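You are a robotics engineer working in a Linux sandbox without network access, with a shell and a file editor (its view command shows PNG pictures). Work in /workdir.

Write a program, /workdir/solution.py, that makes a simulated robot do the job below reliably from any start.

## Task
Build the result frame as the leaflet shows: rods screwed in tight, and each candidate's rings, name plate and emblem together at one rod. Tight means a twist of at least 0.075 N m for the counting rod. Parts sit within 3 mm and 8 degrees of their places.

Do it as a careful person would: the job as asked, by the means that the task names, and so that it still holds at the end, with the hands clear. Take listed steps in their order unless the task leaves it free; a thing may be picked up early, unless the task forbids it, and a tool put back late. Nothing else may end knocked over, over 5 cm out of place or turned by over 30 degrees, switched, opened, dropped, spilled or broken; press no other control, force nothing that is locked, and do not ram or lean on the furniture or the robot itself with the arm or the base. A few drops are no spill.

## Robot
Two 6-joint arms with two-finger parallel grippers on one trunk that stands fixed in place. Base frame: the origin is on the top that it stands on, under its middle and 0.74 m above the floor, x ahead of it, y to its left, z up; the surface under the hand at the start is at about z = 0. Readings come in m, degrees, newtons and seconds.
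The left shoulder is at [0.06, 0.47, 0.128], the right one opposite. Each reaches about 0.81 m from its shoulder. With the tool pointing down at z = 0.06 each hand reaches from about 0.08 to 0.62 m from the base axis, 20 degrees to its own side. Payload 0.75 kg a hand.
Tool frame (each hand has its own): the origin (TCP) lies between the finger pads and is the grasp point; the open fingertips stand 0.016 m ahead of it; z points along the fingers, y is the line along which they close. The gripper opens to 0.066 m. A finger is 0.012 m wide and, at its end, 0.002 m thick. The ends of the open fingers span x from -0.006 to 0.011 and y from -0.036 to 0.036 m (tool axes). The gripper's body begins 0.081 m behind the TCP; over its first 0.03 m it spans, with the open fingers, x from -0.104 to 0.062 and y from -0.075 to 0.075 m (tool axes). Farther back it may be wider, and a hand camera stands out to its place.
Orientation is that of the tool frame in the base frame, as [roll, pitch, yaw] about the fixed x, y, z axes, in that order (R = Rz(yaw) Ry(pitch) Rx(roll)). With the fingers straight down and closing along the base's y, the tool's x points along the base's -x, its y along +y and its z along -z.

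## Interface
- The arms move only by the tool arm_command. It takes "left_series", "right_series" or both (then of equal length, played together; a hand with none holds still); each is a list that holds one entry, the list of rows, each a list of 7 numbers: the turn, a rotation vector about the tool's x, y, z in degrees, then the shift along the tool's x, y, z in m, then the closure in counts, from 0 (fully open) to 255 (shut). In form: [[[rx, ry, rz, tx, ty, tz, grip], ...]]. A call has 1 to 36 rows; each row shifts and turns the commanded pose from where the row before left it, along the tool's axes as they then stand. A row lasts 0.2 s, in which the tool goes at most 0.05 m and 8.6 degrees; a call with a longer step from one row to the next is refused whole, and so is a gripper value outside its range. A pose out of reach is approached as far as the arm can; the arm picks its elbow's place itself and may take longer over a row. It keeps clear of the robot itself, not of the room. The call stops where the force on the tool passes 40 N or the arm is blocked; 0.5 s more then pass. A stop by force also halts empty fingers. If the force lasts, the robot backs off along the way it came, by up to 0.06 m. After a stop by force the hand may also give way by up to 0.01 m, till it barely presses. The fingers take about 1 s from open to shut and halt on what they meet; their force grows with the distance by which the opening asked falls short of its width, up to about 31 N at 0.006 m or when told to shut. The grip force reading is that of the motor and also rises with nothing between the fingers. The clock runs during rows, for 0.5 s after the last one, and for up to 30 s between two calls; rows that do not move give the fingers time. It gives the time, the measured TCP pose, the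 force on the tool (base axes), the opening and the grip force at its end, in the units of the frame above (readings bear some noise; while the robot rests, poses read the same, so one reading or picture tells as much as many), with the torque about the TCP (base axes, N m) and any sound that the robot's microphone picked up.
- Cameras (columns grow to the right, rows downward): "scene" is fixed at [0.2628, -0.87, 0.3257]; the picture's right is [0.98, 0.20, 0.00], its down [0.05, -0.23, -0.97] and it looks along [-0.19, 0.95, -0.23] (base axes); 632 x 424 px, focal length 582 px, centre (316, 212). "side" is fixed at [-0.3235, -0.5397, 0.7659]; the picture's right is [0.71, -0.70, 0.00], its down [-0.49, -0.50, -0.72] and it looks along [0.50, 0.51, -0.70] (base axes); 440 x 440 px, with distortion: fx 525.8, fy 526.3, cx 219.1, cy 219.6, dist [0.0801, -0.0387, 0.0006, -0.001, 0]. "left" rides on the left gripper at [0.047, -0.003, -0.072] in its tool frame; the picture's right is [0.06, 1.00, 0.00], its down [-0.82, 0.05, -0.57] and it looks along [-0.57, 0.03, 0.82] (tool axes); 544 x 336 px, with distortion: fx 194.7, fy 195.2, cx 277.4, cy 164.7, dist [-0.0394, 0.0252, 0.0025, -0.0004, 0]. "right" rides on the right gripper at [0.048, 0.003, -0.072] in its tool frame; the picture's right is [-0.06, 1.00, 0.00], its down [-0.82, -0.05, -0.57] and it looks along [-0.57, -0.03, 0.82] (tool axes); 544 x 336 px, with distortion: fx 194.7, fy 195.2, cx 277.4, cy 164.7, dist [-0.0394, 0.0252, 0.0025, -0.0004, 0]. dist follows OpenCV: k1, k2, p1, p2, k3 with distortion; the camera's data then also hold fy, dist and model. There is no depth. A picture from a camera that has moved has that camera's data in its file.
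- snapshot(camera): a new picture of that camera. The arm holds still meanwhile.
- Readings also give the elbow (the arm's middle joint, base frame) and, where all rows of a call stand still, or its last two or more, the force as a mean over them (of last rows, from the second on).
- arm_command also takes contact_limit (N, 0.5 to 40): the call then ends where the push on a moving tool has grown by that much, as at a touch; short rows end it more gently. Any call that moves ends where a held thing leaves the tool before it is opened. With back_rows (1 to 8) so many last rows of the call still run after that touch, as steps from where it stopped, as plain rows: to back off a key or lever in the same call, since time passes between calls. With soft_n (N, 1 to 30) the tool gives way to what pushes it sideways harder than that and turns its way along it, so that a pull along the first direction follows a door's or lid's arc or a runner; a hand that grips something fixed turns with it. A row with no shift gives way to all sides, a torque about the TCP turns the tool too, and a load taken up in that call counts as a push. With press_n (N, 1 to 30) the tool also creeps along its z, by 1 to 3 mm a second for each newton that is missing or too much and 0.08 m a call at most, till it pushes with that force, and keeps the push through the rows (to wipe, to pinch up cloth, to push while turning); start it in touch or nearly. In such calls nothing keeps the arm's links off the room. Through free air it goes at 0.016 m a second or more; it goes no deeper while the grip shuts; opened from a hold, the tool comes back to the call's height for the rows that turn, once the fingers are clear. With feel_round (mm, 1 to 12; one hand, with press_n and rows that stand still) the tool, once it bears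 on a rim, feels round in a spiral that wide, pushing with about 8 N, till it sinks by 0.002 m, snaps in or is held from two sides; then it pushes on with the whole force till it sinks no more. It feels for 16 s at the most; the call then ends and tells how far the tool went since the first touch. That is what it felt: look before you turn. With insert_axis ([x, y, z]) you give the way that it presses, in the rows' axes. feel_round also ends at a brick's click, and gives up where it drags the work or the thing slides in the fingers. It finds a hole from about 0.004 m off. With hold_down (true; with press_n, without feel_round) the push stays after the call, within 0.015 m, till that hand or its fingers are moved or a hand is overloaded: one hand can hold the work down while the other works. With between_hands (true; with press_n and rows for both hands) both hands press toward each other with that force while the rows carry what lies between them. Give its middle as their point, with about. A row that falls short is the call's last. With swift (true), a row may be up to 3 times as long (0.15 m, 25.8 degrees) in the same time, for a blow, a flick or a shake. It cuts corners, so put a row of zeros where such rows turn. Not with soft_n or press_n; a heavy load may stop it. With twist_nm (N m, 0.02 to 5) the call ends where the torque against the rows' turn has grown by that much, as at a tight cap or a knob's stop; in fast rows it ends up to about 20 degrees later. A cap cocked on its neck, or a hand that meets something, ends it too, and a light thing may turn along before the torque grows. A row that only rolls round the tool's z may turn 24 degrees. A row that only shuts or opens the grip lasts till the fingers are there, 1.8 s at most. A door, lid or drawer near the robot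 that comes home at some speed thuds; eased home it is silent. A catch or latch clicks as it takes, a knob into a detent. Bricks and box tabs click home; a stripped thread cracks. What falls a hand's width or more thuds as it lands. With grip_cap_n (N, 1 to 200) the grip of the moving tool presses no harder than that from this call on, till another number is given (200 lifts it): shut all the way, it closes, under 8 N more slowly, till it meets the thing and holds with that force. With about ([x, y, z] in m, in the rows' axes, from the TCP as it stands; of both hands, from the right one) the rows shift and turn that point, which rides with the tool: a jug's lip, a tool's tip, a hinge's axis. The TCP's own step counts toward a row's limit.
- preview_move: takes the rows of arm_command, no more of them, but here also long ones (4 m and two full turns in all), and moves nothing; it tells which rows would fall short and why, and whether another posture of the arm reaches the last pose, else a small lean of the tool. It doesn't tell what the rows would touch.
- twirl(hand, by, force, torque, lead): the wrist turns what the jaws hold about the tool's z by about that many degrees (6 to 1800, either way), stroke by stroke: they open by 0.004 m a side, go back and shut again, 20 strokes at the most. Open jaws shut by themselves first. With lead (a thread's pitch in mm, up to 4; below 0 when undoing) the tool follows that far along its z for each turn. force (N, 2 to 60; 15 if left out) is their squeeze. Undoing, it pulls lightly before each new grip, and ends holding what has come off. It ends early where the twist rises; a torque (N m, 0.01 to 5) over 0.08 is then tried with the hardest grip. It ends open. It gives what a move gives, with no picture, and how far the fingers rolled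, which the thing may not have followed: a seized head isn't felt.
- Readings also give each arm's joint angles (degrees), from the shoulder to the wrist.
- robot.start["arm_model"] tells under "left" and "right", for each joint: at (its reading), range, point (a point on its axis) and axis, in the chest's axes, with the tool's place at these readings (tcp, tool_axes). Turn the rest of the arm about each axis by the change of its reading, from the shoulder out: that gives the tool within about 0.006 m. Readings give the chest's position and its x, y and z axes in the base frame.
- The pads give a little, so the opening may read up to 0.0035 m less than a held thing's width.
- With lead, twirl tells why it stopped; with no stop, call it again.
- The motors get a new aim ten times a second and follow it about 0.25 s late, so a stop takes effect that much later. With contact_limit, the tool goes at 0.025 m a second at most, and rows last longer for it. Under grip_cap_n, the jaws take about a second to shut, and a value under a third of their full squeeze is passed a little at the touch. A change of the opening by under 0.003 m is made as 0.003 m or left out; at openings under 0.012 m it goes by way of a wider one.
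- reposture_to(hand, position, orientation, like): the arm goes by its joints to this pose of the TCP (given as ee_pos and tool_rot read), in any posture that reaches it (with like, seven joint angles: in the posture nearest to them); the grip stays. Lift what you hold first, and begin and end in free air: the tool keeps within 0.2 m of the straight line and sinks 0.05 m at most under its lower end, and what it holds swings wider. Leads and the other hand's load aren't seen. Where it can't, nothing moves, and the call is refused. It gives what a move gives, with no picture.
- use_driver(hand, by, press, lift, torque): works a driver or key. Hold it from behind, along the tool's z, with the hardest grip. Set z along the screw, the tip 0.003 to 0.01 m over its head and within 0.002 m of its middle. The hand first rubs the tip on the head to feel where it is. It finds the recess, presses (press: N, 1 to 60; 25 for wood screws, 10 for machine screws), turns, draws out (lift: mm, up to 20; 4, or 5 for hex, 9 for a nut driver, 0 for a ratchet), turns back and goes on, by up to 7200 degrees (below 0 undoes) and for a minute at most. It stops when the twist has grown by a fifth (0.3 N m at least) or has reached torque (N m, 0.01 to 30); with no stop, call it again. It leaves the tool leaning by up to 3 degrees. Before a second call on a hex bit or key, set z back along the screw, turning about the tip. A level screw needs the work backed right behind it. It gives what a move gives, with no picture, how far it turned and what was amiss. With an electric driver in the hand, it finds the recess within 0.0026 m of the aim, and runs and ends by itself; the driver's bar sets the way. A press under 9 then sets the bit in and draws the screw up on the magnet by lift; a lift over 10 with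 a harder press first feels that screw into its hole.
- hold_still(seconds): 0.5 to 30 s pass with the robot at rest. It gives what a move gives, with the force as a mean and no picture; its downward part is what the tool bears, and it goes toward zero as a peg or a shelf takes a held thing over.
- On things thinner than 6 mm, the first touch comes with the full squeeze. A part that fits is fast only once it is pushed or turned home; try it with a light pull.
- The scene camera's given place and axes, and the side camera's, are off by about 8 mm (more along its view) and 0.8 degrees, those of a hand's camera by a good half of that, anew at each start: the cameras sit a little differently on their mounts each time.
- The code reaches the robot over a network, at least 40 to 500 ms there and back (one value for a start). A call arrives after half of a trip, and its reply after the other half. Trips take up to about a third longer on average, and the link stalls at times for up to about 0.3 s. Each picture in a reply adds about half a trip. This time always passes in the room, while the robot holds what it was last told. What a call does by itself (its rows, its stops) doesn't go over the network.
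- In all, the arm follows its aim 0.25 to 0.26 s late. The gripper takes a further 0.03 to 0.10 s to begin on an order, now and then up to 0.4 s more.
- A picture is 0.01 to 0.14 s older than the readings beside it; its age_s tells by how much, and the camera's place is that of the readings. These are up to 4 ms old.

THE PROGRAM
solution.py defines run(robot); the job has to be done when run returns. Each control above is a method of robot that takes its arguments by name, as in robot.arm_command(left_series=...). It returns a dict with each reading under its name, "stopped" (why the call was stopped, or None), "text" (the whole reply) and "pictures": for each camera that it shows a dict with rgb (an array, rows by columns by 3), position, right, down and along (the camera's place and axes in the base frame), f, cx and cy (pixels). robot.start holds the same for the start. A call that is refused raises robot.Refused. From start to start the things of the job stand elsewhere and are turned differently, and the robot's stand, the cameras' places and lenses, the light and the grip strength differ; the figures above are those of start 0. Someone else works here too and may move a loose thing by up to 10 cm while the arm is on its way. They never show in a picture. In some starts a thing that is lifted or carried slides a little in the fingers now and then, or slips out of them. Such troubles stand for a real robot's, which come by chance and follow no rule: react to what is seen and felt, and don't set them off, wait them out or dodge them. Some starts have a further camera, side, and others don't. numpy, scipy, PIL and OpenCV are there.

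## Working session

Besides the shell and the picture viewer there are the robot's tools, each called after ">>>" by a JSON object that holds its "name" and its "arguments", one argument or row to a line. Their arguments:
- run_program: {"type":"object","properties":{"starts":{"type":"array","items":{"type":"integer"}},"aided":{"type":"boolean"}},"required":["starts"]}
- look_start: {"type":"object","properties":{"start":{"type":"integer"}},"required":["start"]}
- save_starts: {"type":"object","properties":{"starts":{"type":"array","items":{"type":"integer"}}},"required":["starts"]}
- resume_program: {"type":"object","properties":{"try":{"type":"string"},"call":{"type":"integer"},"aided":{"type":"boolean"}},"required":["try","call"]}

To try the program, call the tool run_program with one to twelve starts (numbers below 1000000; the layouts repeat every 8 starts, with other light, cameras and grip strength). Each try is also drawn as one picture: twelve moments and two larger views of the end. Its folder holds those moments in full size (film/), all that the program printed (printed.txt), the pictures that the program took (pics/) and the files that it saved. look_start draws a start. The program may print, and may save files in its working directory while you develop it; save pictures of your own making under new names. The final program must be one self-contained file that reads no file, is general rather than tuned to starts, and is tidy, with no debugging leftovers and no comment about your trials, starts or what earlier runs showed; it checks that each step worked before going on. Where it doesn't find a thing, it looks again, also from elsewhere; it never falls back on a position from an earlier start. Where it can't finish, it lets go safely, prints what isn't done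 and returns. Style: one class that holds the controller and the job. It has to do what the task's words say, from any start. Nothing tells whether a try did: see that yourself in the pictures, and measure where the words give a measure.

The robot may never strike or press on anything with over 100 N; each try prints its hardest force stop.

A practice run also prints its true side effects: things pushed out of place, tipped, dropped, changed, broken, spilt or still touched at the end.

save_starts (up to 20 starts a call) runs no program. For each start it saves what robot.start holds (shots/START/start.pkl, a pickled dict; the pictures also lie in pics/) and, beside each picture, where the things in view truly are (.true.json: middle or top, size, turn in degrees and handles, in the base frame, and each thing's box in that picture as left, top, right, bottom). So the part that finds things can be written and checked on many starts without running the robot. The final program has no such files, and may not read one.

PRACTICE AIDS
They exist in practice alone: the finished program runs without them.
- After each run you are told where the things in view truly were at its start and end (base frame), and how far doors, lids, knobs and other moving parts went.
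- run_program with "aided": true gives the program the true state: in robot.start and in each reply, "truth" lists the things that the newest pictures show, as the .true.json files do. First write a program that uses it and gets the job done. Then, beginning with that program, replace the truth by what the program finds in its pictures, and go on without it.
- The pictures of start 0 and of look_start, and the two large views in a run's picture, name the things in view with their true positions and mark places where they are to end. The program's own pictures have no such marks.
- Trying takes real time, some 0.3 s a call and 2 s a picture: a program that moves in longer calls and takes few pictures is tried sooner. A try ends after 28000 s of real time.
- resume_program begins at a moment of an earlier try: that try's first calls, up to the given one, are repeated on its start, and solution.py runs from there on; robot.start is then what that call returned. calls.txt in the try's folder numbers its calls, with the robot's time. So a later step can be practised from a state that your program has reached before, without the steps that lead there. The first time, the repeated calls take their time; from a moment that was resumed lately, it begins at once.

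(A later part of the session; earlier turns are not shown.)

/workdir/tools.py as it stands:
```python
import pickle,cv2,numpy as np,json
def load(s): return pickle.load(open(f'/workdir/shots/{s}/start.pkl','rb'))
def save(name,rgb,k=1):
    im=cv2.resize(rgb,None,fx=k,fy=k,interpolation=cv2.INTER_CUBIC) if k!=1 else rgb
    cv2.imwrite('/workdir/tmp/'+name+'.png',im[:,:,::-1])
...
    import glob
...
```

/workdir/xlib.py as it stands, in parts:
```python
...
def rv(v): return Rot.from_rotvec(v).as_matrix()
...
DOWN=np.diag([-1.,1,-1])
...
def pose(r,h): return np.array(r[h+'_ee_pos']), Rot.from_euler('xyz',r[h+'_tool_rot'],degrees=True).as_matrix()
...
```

>>> {"name": "run_program", "arguments": {
  "starts": [0]
}}

```text
start 0: the program ran to its end; ended at 132 s after 100 calls; force stops 0; side effects: none; picture: runs/004_start0/film.png
truly, at the start (base frame, m): frame base middle [0.18, 0.013, 0.019], turned -89.0 degrees; vote ring middle [0.306, 0.227, 0.008], turned -76.0 degrees; vote ring middle [0.306, 0.299, 0.008], turned -100.0 degrees; vote ring middle [0.26, 0.369, 0.008], turned -105.0 degrees; vote ring middle [0.313, 0.455, 0.008], turned -73.0 degrees; vote ring middle [0.061, 0.147, 0.008], turned -91.0 degrees; name plate middle [-0.007, -0.097, 0.015], turned -74.0 degrees; star emblem middle [0.154, -0.224, 0.032], turned -78.0 degrees; vote ring middle [0.187, 0.228, 0.008], turned -57.0 degrees; vote ring middle [0.173, 0.385, 0.008], turned -88.0 degrees; vote ring middle [0.019, 0.228, 0.008], turned -87.0 degrees; name plate middle [0.025, -0.231, 0.015], turned -56.0 degrees; tree emblem middle [0.087, -0.261, 0.031], turned -91.0 degrees; vote ring middle [0.026, 0.294, 0.008], turned -114.0 degrees; vote ring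 middle [0.108, 0.31, 0.008], turned -80.0 degrees; name plate middle [0.094, -0.331, 0.015], turned -73.0 degrees
truly, at the end (base frame, m): frame base middle [0.18, 0.013, 0.019], turned -89.0 degrees; vote ring middle [0.306, 0.227, 0.008], turned -76.0 degrees; vote ring middle [0.306, 0.299, 0.008], turned -100.0 degrees; vote ring middle [0.26, 0.369, 0.008], turned -105.0 degrees; vote ring middle [0.313, 0.455, 0.008], turned -73.0 degrees; vote ring middle [0.061, 0.147, 0.008], turned -91.0 degrees; name plate middle [-0.007, -0.097, 0.015], turned -74.0 degrees; star emblem middle [0.154, -0.224, 0.032], turned -78.0 degrees; vote ring middle [0.187, 0.228, 0.008], turned -57.0 degrees; vote ring middle [0.173, 0.385, 0.008], turned -88.0 degrees; vote ring middle [0.019, 0.228, 0.008], turned -87.0 degrees; name plate middle [0.025, -0.231, 0.015], turned -56.0 degrees; tree emblem middle [0.087, -0.261, 0.031], turned -91.0 degrees; vote ring middle [0.026, 0.294, 0.008], turned -114.0 degrees; vote ring middle [0.108, 0.31, 0.008], turned -80.0 degrees; name plate middle [0.094, -0.331, 0.015], turned -73.0 degrees
[-179.5, -0.4, -89.9] F [-2.0, -5.6, -2.8] M [0.02, -0.06, -0.11] 0.0661 0.0 [76.9, 3.8, 0.0, 87.1, -0.6, 89.4, -13.2]
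0 77.1 [0.2004, 0.3026, 0.2711] [-179.1, -9.2, 179.9] F [0.1, 0.6, 0.5] M [-0.02, -0.14, -0.07] 0.0661 0.0 [43.6, -22.4, 0.0, 104.7, 7.2, 103.7, 44.9]
1 80.4 [0.1495, 0.2526, 0.2514] [179.4, -9.3, 90.6] F [-0.1, 0.6, 0.3] M [0.03, 0.03, 0.05] 0.0661 0.1 [70.6, -17.8, 0.0, 104.6, -3.6, 101.8, -19.3]
2 81.9 [0.1984, 0.2007, 0.2045] [179.3, 0.4, 89.8] F [-1.2, -1.5, 2.9] M [0.06, -0.02, 0.04] 0.0661 0.0 [63.1, -10.9, 0.0, 106.5, -0.4, 83.7, -27.1]
3 83.3 [0.1992, 0.104, 0.2001] [179.8, -0.2, 89.8] F [-2.1, 5.7, -3.3] M [-0.07, 0.05, -0.08] 0.0661 0.1 [69.3, 6.4, 0.0, 87.4, -0.3, 86.3, -21.0]
4 84.8 [0.2024, 0.0791, 0.1057] [179.6, 0.4, 89.8] F [0.6, -1.3, 2.7] M [0.05, 0.03, -0.04] 0.0661 0.1 [70.1, 14.1, 0.0, 95.1, -0.3, 70.2, -20.0]
5 88.1 [0.1511, 0.0526, 0.1211] [180.0, 0.4, 179.5] F [-1.4, 7.0, -1.5] M [-0.07, 0.02, -0.07] 0.0661 0.0 [77.8, 15.6, 0.0, 90.0, -0.3, 74.4, 77.4]
6 93.4 [0.2461, 0.0509, 0.1523] [179.7, -0.2, 20.1] F [-3.5, 8.2, -2.0] M [-0.03, 0.02, 0.06] 0.0661 0.1 [66.2, 20.3, 0.0, 76.8, -0.3, 82.6, -93.7]
7 97.1 [0.1872, 0.2259, 0.1006] [179.8, 0.2, 119.4] F [3.2, -5.0, 1.1] M [0.06, 0.06, -0.04] 0.0661 0.0 [62.7, -10.1, 0.0, 126.5, -0.3, 63.4, 2.2]
8 98.3 [0.1876, 0.2245, 0.0555] [179.8, 1.1, 119.6] F [-0.4, -0.7, 2.8] M [0.06, 0.01, -0.03] 0.0661 0.0 [62.7, -5.4, 0.0, 131.6, -0.3, 52.8, 2.4]
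9 100.2 [0.0507, 0.2046, 0.1451] [179.1, -0.6, 90.1] F [0.0, -0.9, -2.5] M [-0.11, 0.03, -0.05] 0.0661 0.1 [92.6, -14.8, 0.0, 121.9, -0.9, 73.5, 2.9]
10 102.9 [0.2961, 0.3016, 0.1494] [-179.9, 0.0, 149.4] F [-4.7, 3.9, -0.8] M [0.05, 0.04, -0.05] 0.0661 0.0 [35.4, -10.8, 0.0, 117.2, 0.2, 73.7, 4.7]
11 107.4 [0.2485, 0.2043, 0.2203] [179.6, -9.9, 20.7] F [-2.0, 3.6, -3.7] M [-0.02, 0.05, 0.1] 0.0661 0.0 [60.6, -7.8, 0.0, 101.0, -9.8, 85.0, -98.1]
12 110.2 [0.2209, 0.0634, 0.2016] [179.6, 0.0, 90.0] F [-1.1, 8.2, -3.8] M [-0.06, -0.07, -0.06] 0.0661 0.1 [68.6, 15.3, 0.0, 74.7, -0.4, 89.9, -21.5]
g200 126.7 [0.2203, 0.0608, 0.2514] [179.4, 0.3, 90.4] F [2.2, -5.8, 4.6] M [0.09, 0.05, -0.04] 0.014 0.1 [68.8, 16.5, 0.0, 63.4, -0.5, 99.7, -20.9]
g128 129.3 [0.2198, 0.0604, 0.2514] [179.5, 0.4, 90.4] F [0.6, -2.6, 1.1] M [0.12, -0.01, -0.02] 0.0329 0.0 [68.8, 16.6, 0.0, 63.3, -0.3, 99.6, -20.9]
g64 131.6 [0.2207, 0.0602, 0.2512] [179.3, 0.5, 90.4] F [1.9, -5.4, 3.5] M [0.08, 0.09, -0.02] 0.049 0.0 [68.8, 16.5, 0.0, 63.4, -0.5, 99.4, -20.9]
```

```bash
cd /workdir; ls runs/004_start0; cat >> tools.py <<'E'
def loadlog(run,name='log.pkl'):
    import glob
    return pickle.load(open(glob.glob(f'/workdir/runs/{run:03d}_*/{name}')[0],'rb'))
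def sheet(name,ims,cols=3,k=1,labels=None):
    ims=[cv2.resize(i,None,fx=k,fy=k,interpolation=cv2.INTER_CUBIC if k>1 else cv2.INTER_AREA) if k!=1 else i.copy() for i in ims]
    H=max(i.shape[0] for i in ims);W=max(i.shape[1] for i in ims)
    ims=[np.pad(i,((0,H-i.shape[0]),(0,W-i.shape[1]),(0,0))) for i in ims]
    if labels is not None:
        for i,l in zip(ims,labels): cv2.putText(i,str(l),(3,H-6),0,0.55,(255,255,0),1,cv2.LINE_AA)
    while len(ims)%cols: ims.append(np.zeros_like(ims[0]))
    save(name,np.vstack([np.hstack(ims[i:i+cols]) for i in range(0,len(ims),cols)]))
E
python3 -c "
from tools import *
L=loadlog(4)['log']
sheet('a',[l['pic']['rgb'] for l in L[:15]],3,1,range(15))
sheet('b',[l['pic']['rgb'] for l in L[15:28]],3,1,range(15,28))
sheet('c',[l['pic']['rgb'] for l in L[28:]],4,0.8,range(28,60))
"
```

```text
calls.txt
film
film.png
log.pkl
pics
printed.txt
solution.py
```

View /workdir/tmp/a.png

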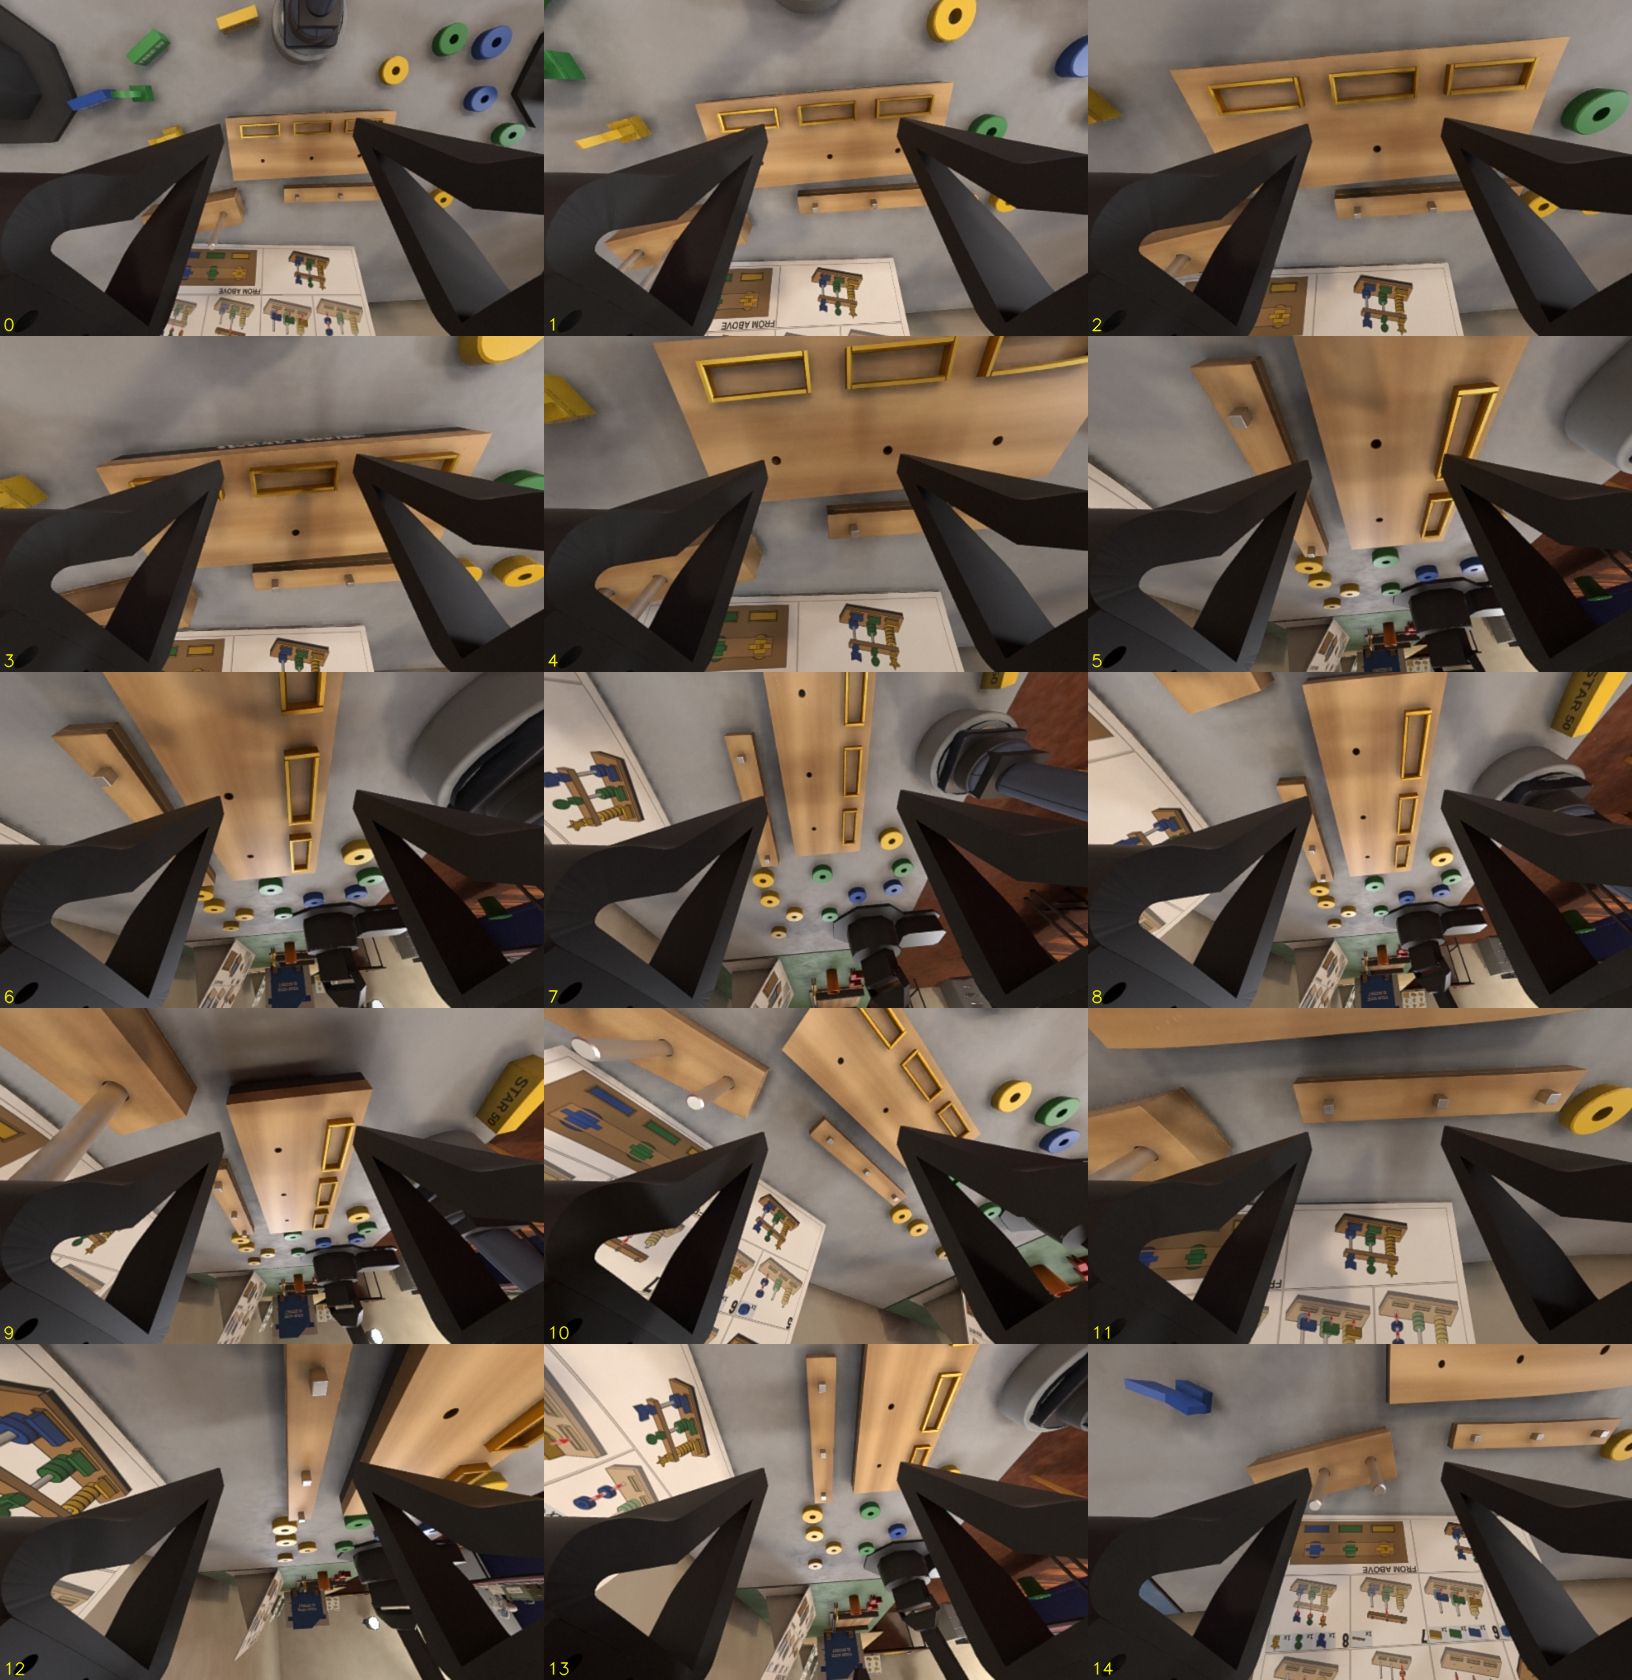

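View /workdir/tmp/b.png

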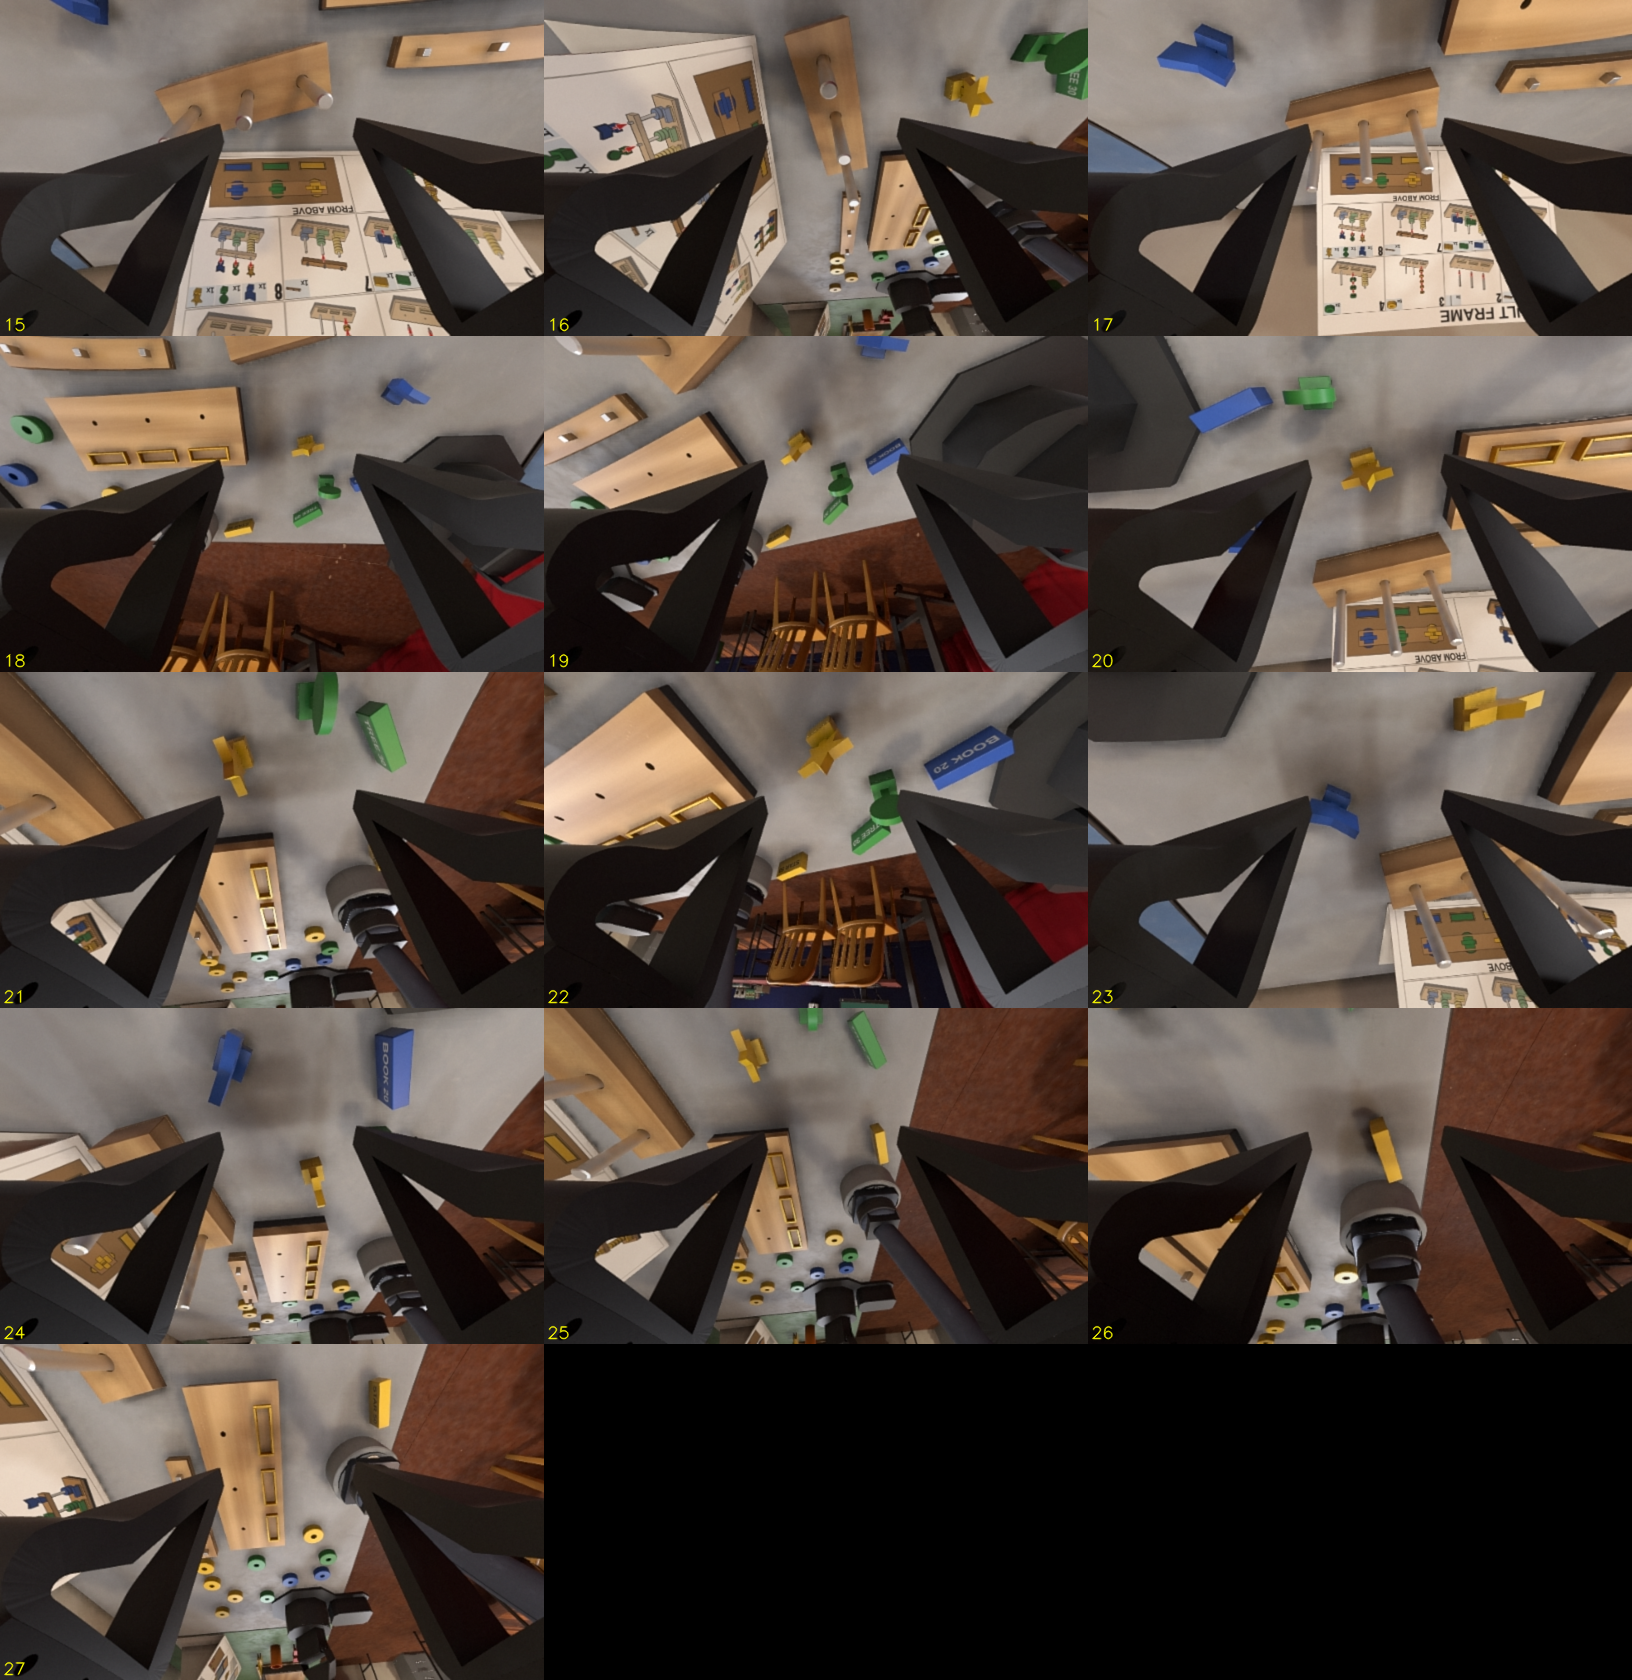

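View /workdir/tmp/c.png

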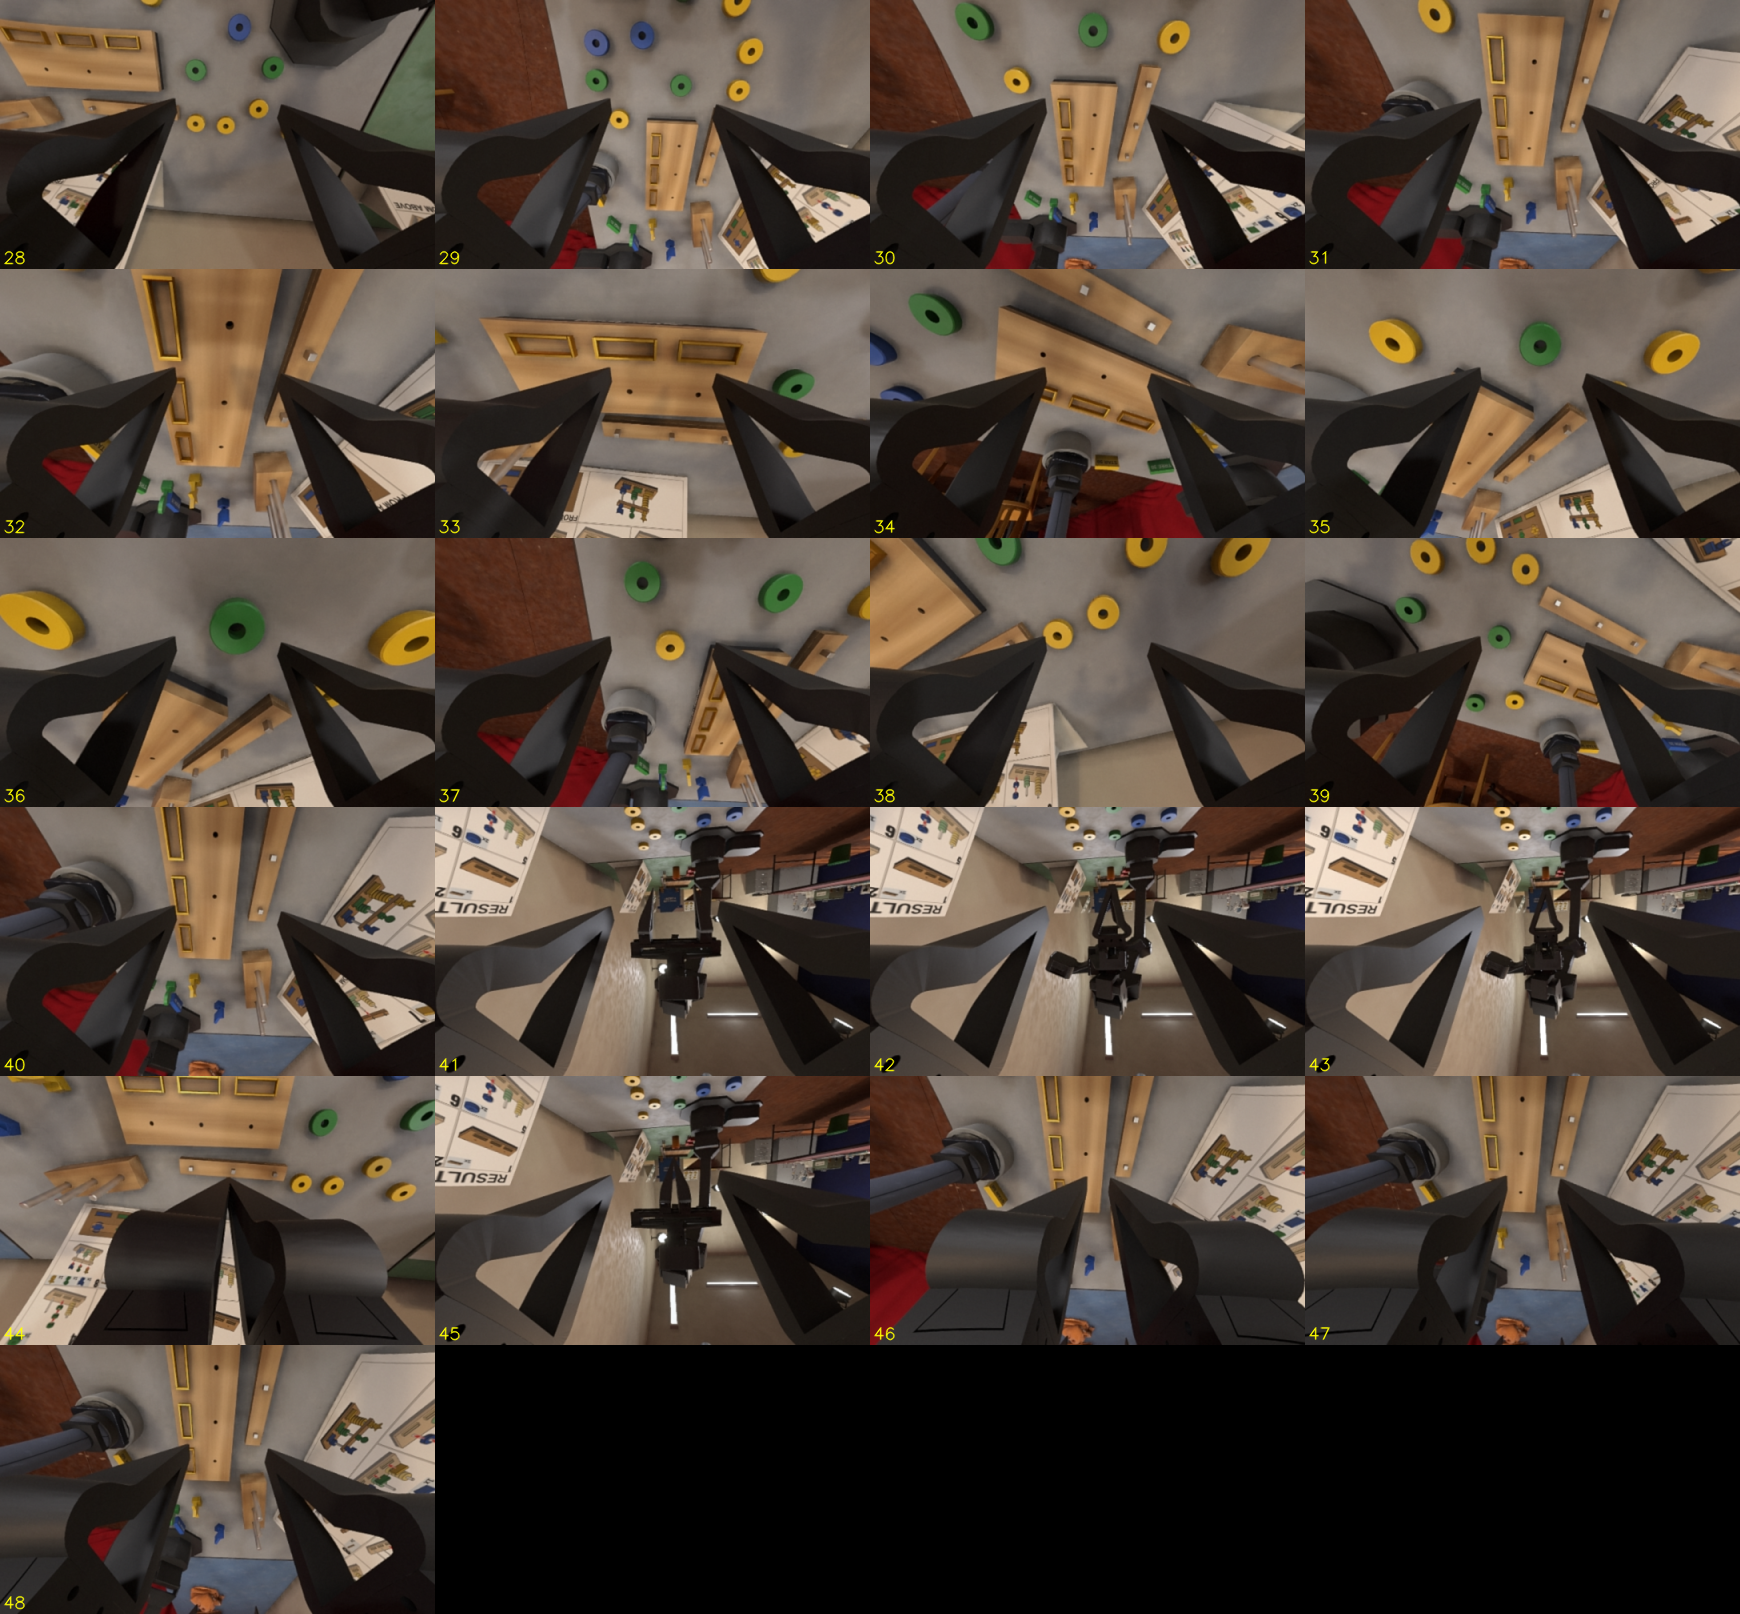

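```bash
cd /workdir; ls -la --time-style=full-iso solution.py runs/004_start0 | cut -c20-; python3 -c "
from tools import *
L=loadlog(4)['log']
def crop(i,x0,y0,x1,y1,k,g=1.0):
    im=L[i]['pic']['rgb'][y0:y1,x0:x1]
    im=(255*(im/255.)**g).astype(np.uint8)
    return cv2.resize(im,None,fx=k,fy=k,interpolation=cv2.INTER_CUBIC)
sheet('a',[crop(41,220,90,380,290,4,.5)[::-1,::-1].copy(),crop(42,205,80,365,280,4,.5)[::-1,::-1].copy(),crop(45,220,80,380,280,4,.5)[::-1,::-1].copy()],3)
sheet('b',[crop(4,140,0,430,140,3),crop(6,220,0,510,140,3),crop(11,190,30,480,170,3),crop(22,190,20,480,160,3),crop(9,0,30,290,170,3),crop(17,50,10,340,190,3)],2)
"
```

```text
agent 3870 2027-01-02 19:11:16.436700296 +0000 solution.py



agent     4096 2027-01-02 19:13:13.952704591 +0000 .
agent     4096 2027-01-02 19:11:30.232700800 +0000 ..
agent     2060 1970-01-01 00:00:00.000000000 +0000 calls.txt
agent     4096 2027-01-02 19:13:13.944704591 +0000 film
agent  1623778 1970-01-01 00:00:00.000000000 +0000 film.png
agent 29436924 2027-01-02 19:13:08.688704399 +0000 log.pkl
agent     4096 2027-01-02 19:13:08.657943068 +0000 pics
agent     6585 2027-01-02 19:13:08.664704398 +0000 printed.txt
agent     3870 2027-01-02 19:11:30.236424544 +0000 solution.py
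```

View /workdir/tmp/a.png

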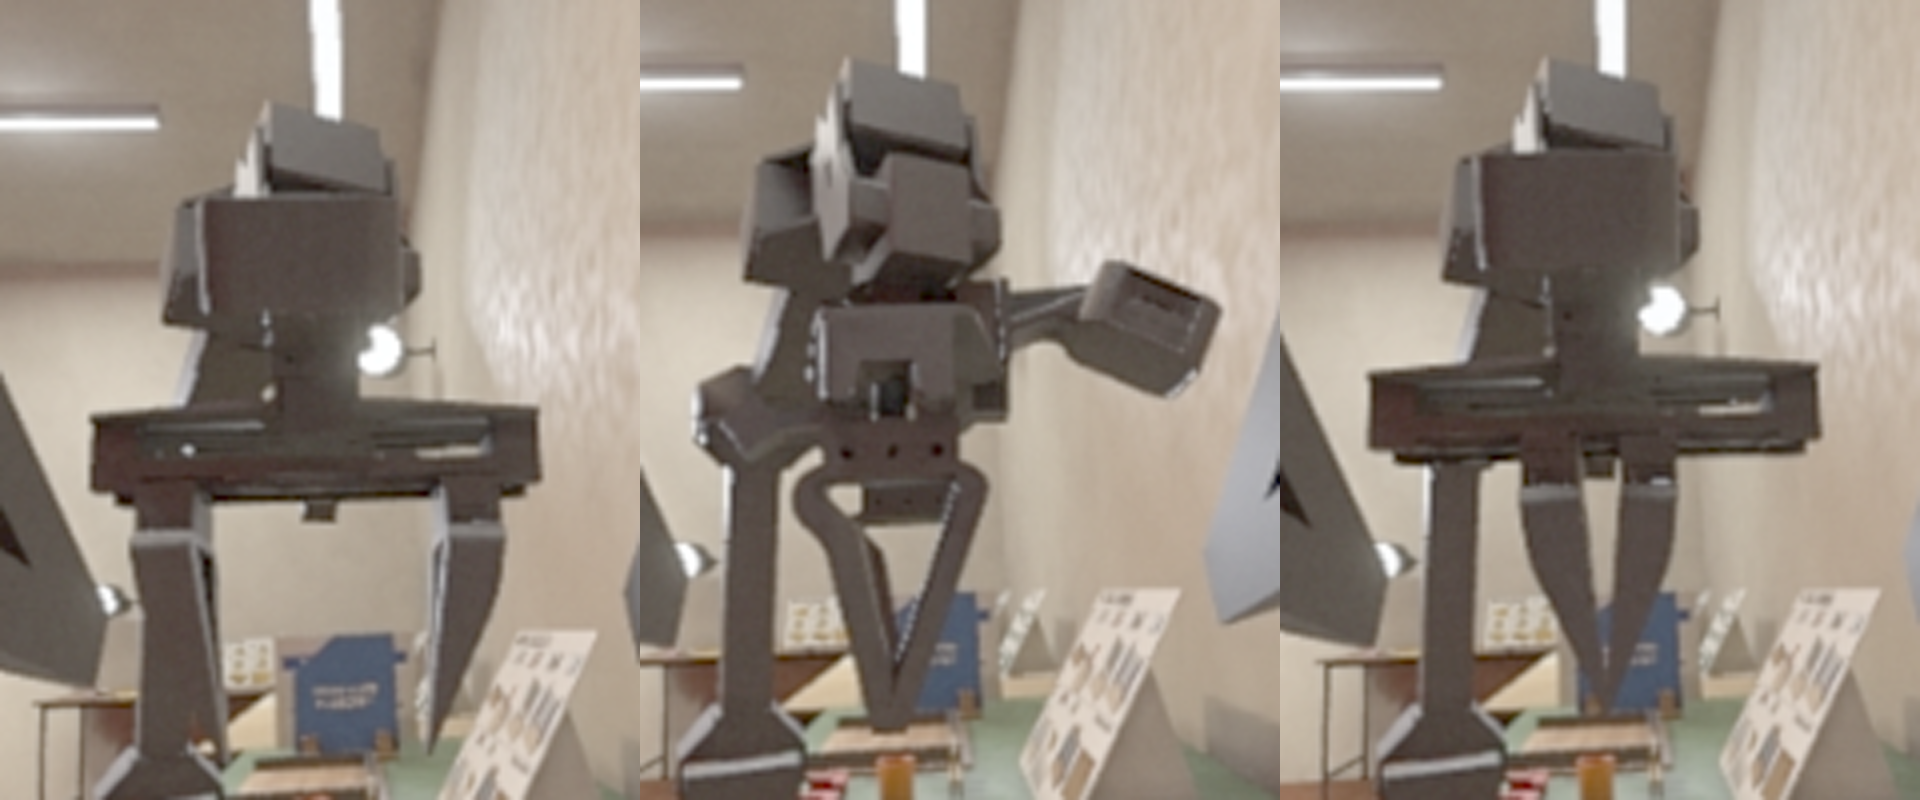

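View /workdir/tmp/b.png

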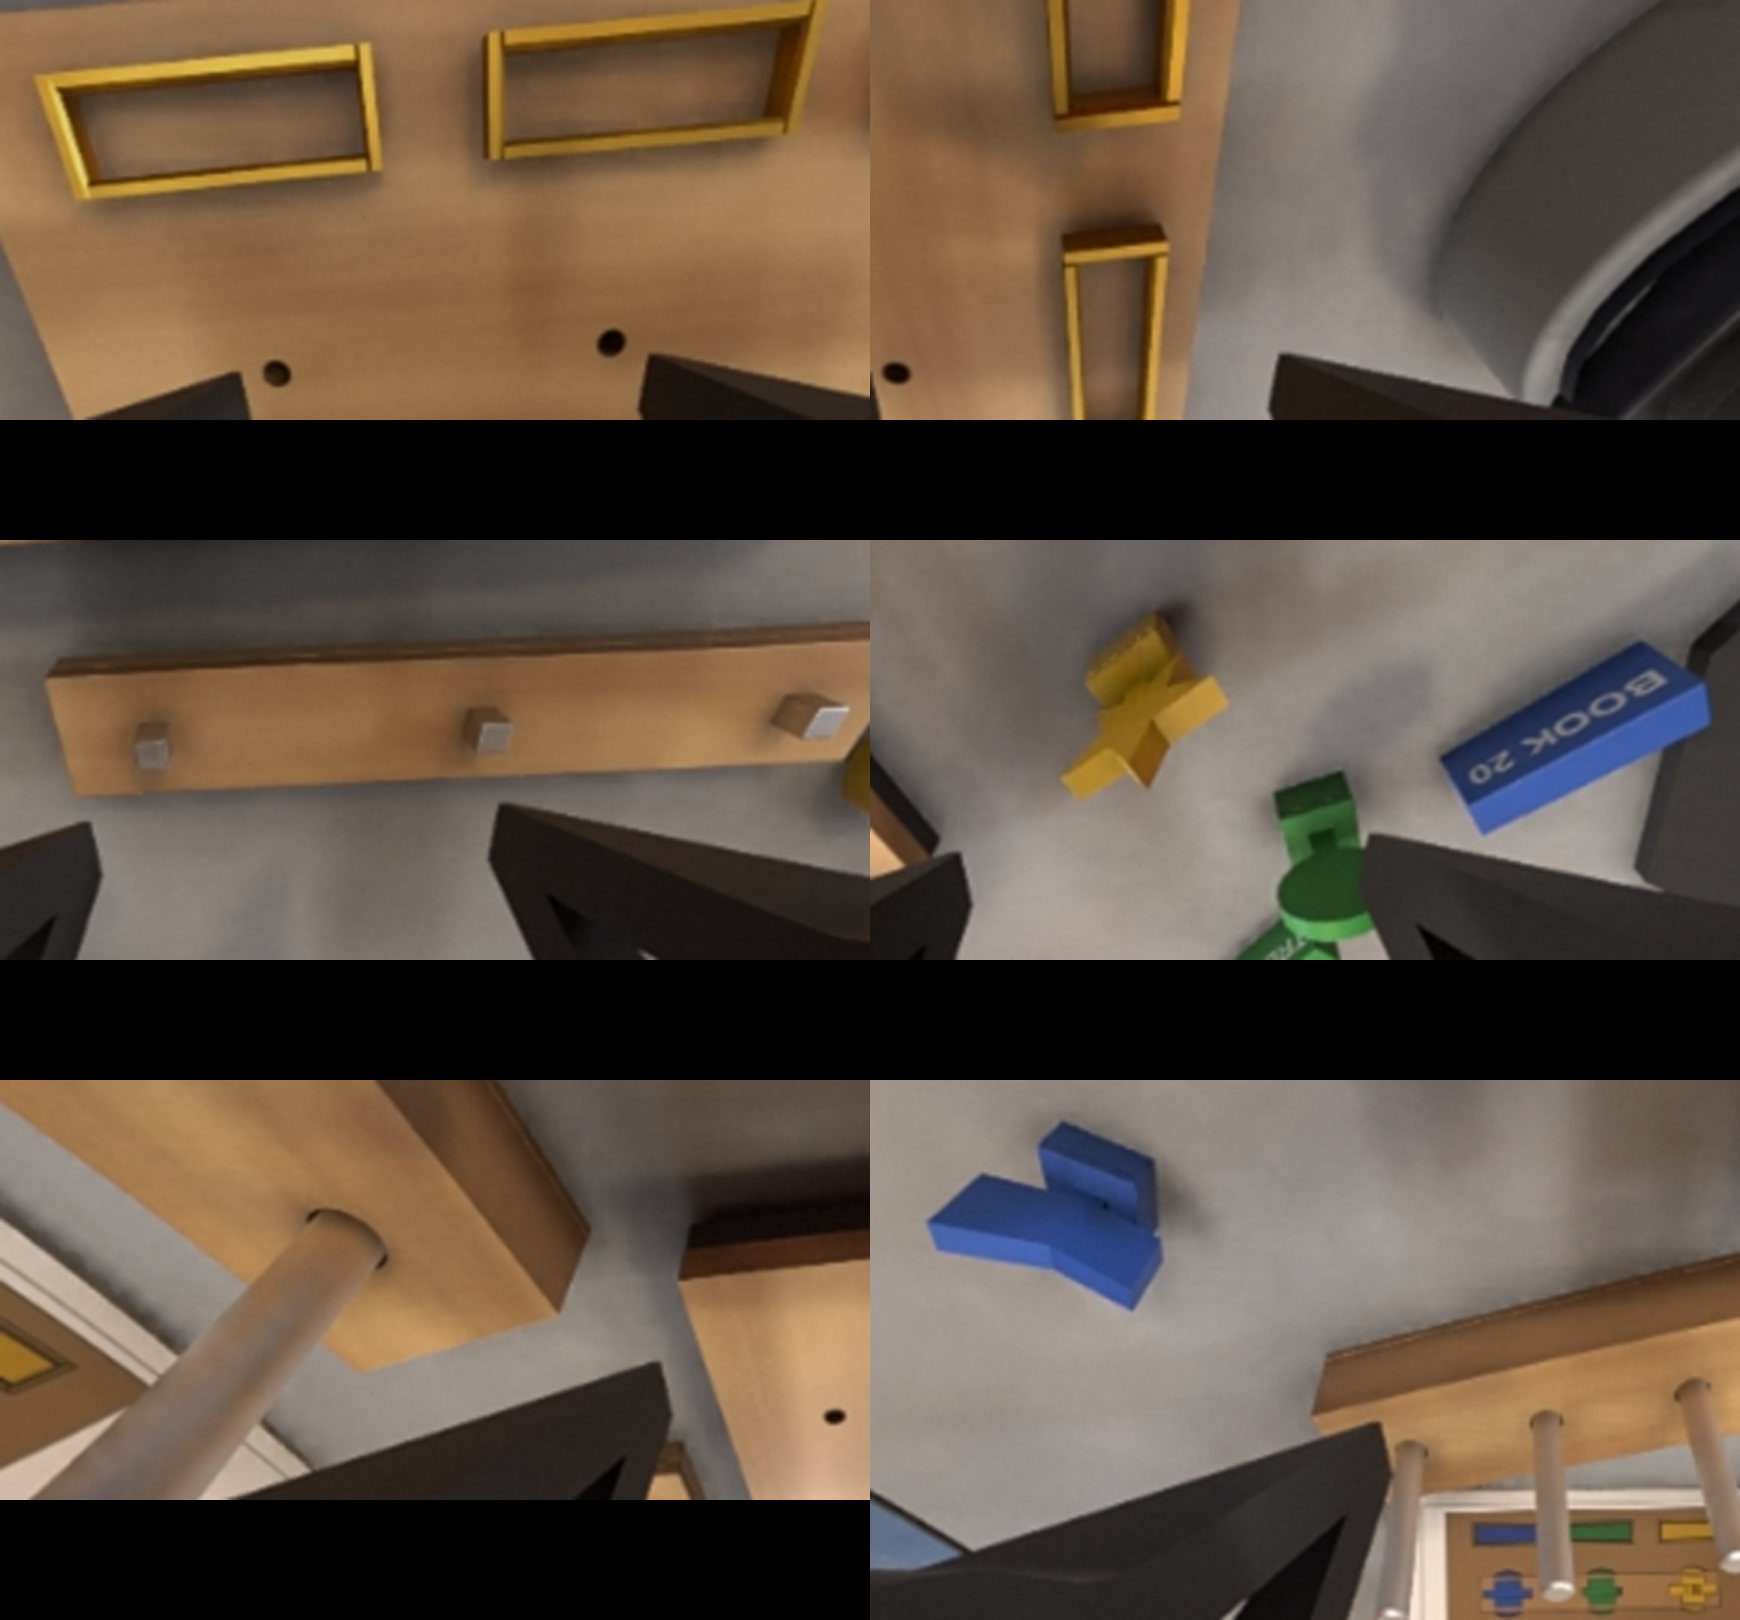

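```bash
cd /workdir
cat > vis0.py <<'E'
import numpy as np, cv2
from scipy.spatial.transform import Rotation as Rot
from scipy.optimize import least_squares
from xlib import rv,Rz,Ry,Rx,DOWN,pose
def T(R=None,p=None):
    M=np.eye(4)
    if R is not None: M[:3,:3]=R
    if p is not None: M[:3,3]=p
    return M
def ap(M,P): return P@M[:3,:3].T+M[:3,3]
def ex(x): return T(rv(x[3:6]),x[:3])
def lg(M): return np.r_[M[:3,3],Rot.from_matrix(M[:3,:3]).as_rotvec()]
inv=np.linalg.inv
def camT(p):
    u,_,vt=np.linalg.svd(np.c_[p['right'],p['down'],p['along']]); return T(u@vt,p['position'])
def proj(p,P):
    z=np.maximum(P[...,2],1e-3); x=P[...,0]/z;y=P[...,1]/z
    k1,k2,p1,p2,k3=p.get('dist',np.zeros(5)); r=x*x+y*y; rr=np.minimum(r,4); g=1+k1*rr+k2*rr*rr
    return np.stack([p['f']*(x*g+2*p1*x*y+p2*(r+2*x*x))+p['cx']-.5,p.get('fy',p['f'])*(y*g+p1*(r+2*y*y)+2*p2*x*y)+p['cy']-.5],-1)
def rays(p,uv):
    K=np.array([[p['f'],0,p['cx']-.5],[0,p.get('fy',p['f']),p['cy']-.5],[0,0,1]])
    q=cv2.undistortPointsIter(np.array(uv,float).reshape(-1,1,2),K,np.array(p.get('dist',np.zeros(5)),float),None,None,(3,40,1e-9)).reshape(-1,2)
    return np.c_[q,np.ones(len(q))]
def onplane(p,C,uv,z):
    d=rays(p,uv)@C[:3,:3].T; return C[:3,3]+d*((z-C[2,3])/d[:,2:3])
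E
python3 -c "
from tools import *
from vis0 import *
L=loadlog(4)['log']
ims=[]
for i in (1,2,0):
    im=cv2.resize(L[i]['pic']['rgb'][:200],None,fx=3,fy=3,interpolation=cv2.INTER_CUBIC)
    ims.append(im)
sheet('a',ims[:2],1)
l=L[2];print(np.round(inv(T(*pose(l['r'],'right')[::-1]))@camT(l['pic']),4))
"
```

```text
[[-0.0595 -0.8167 -0.574   0.0484]
 [ 0.9982 -0.0495 -0.0331  0.0039]
 [-0.0013 -0.575   0.8182 -0.0698]
 [ 0.      0.      0.      1.    ]]
```

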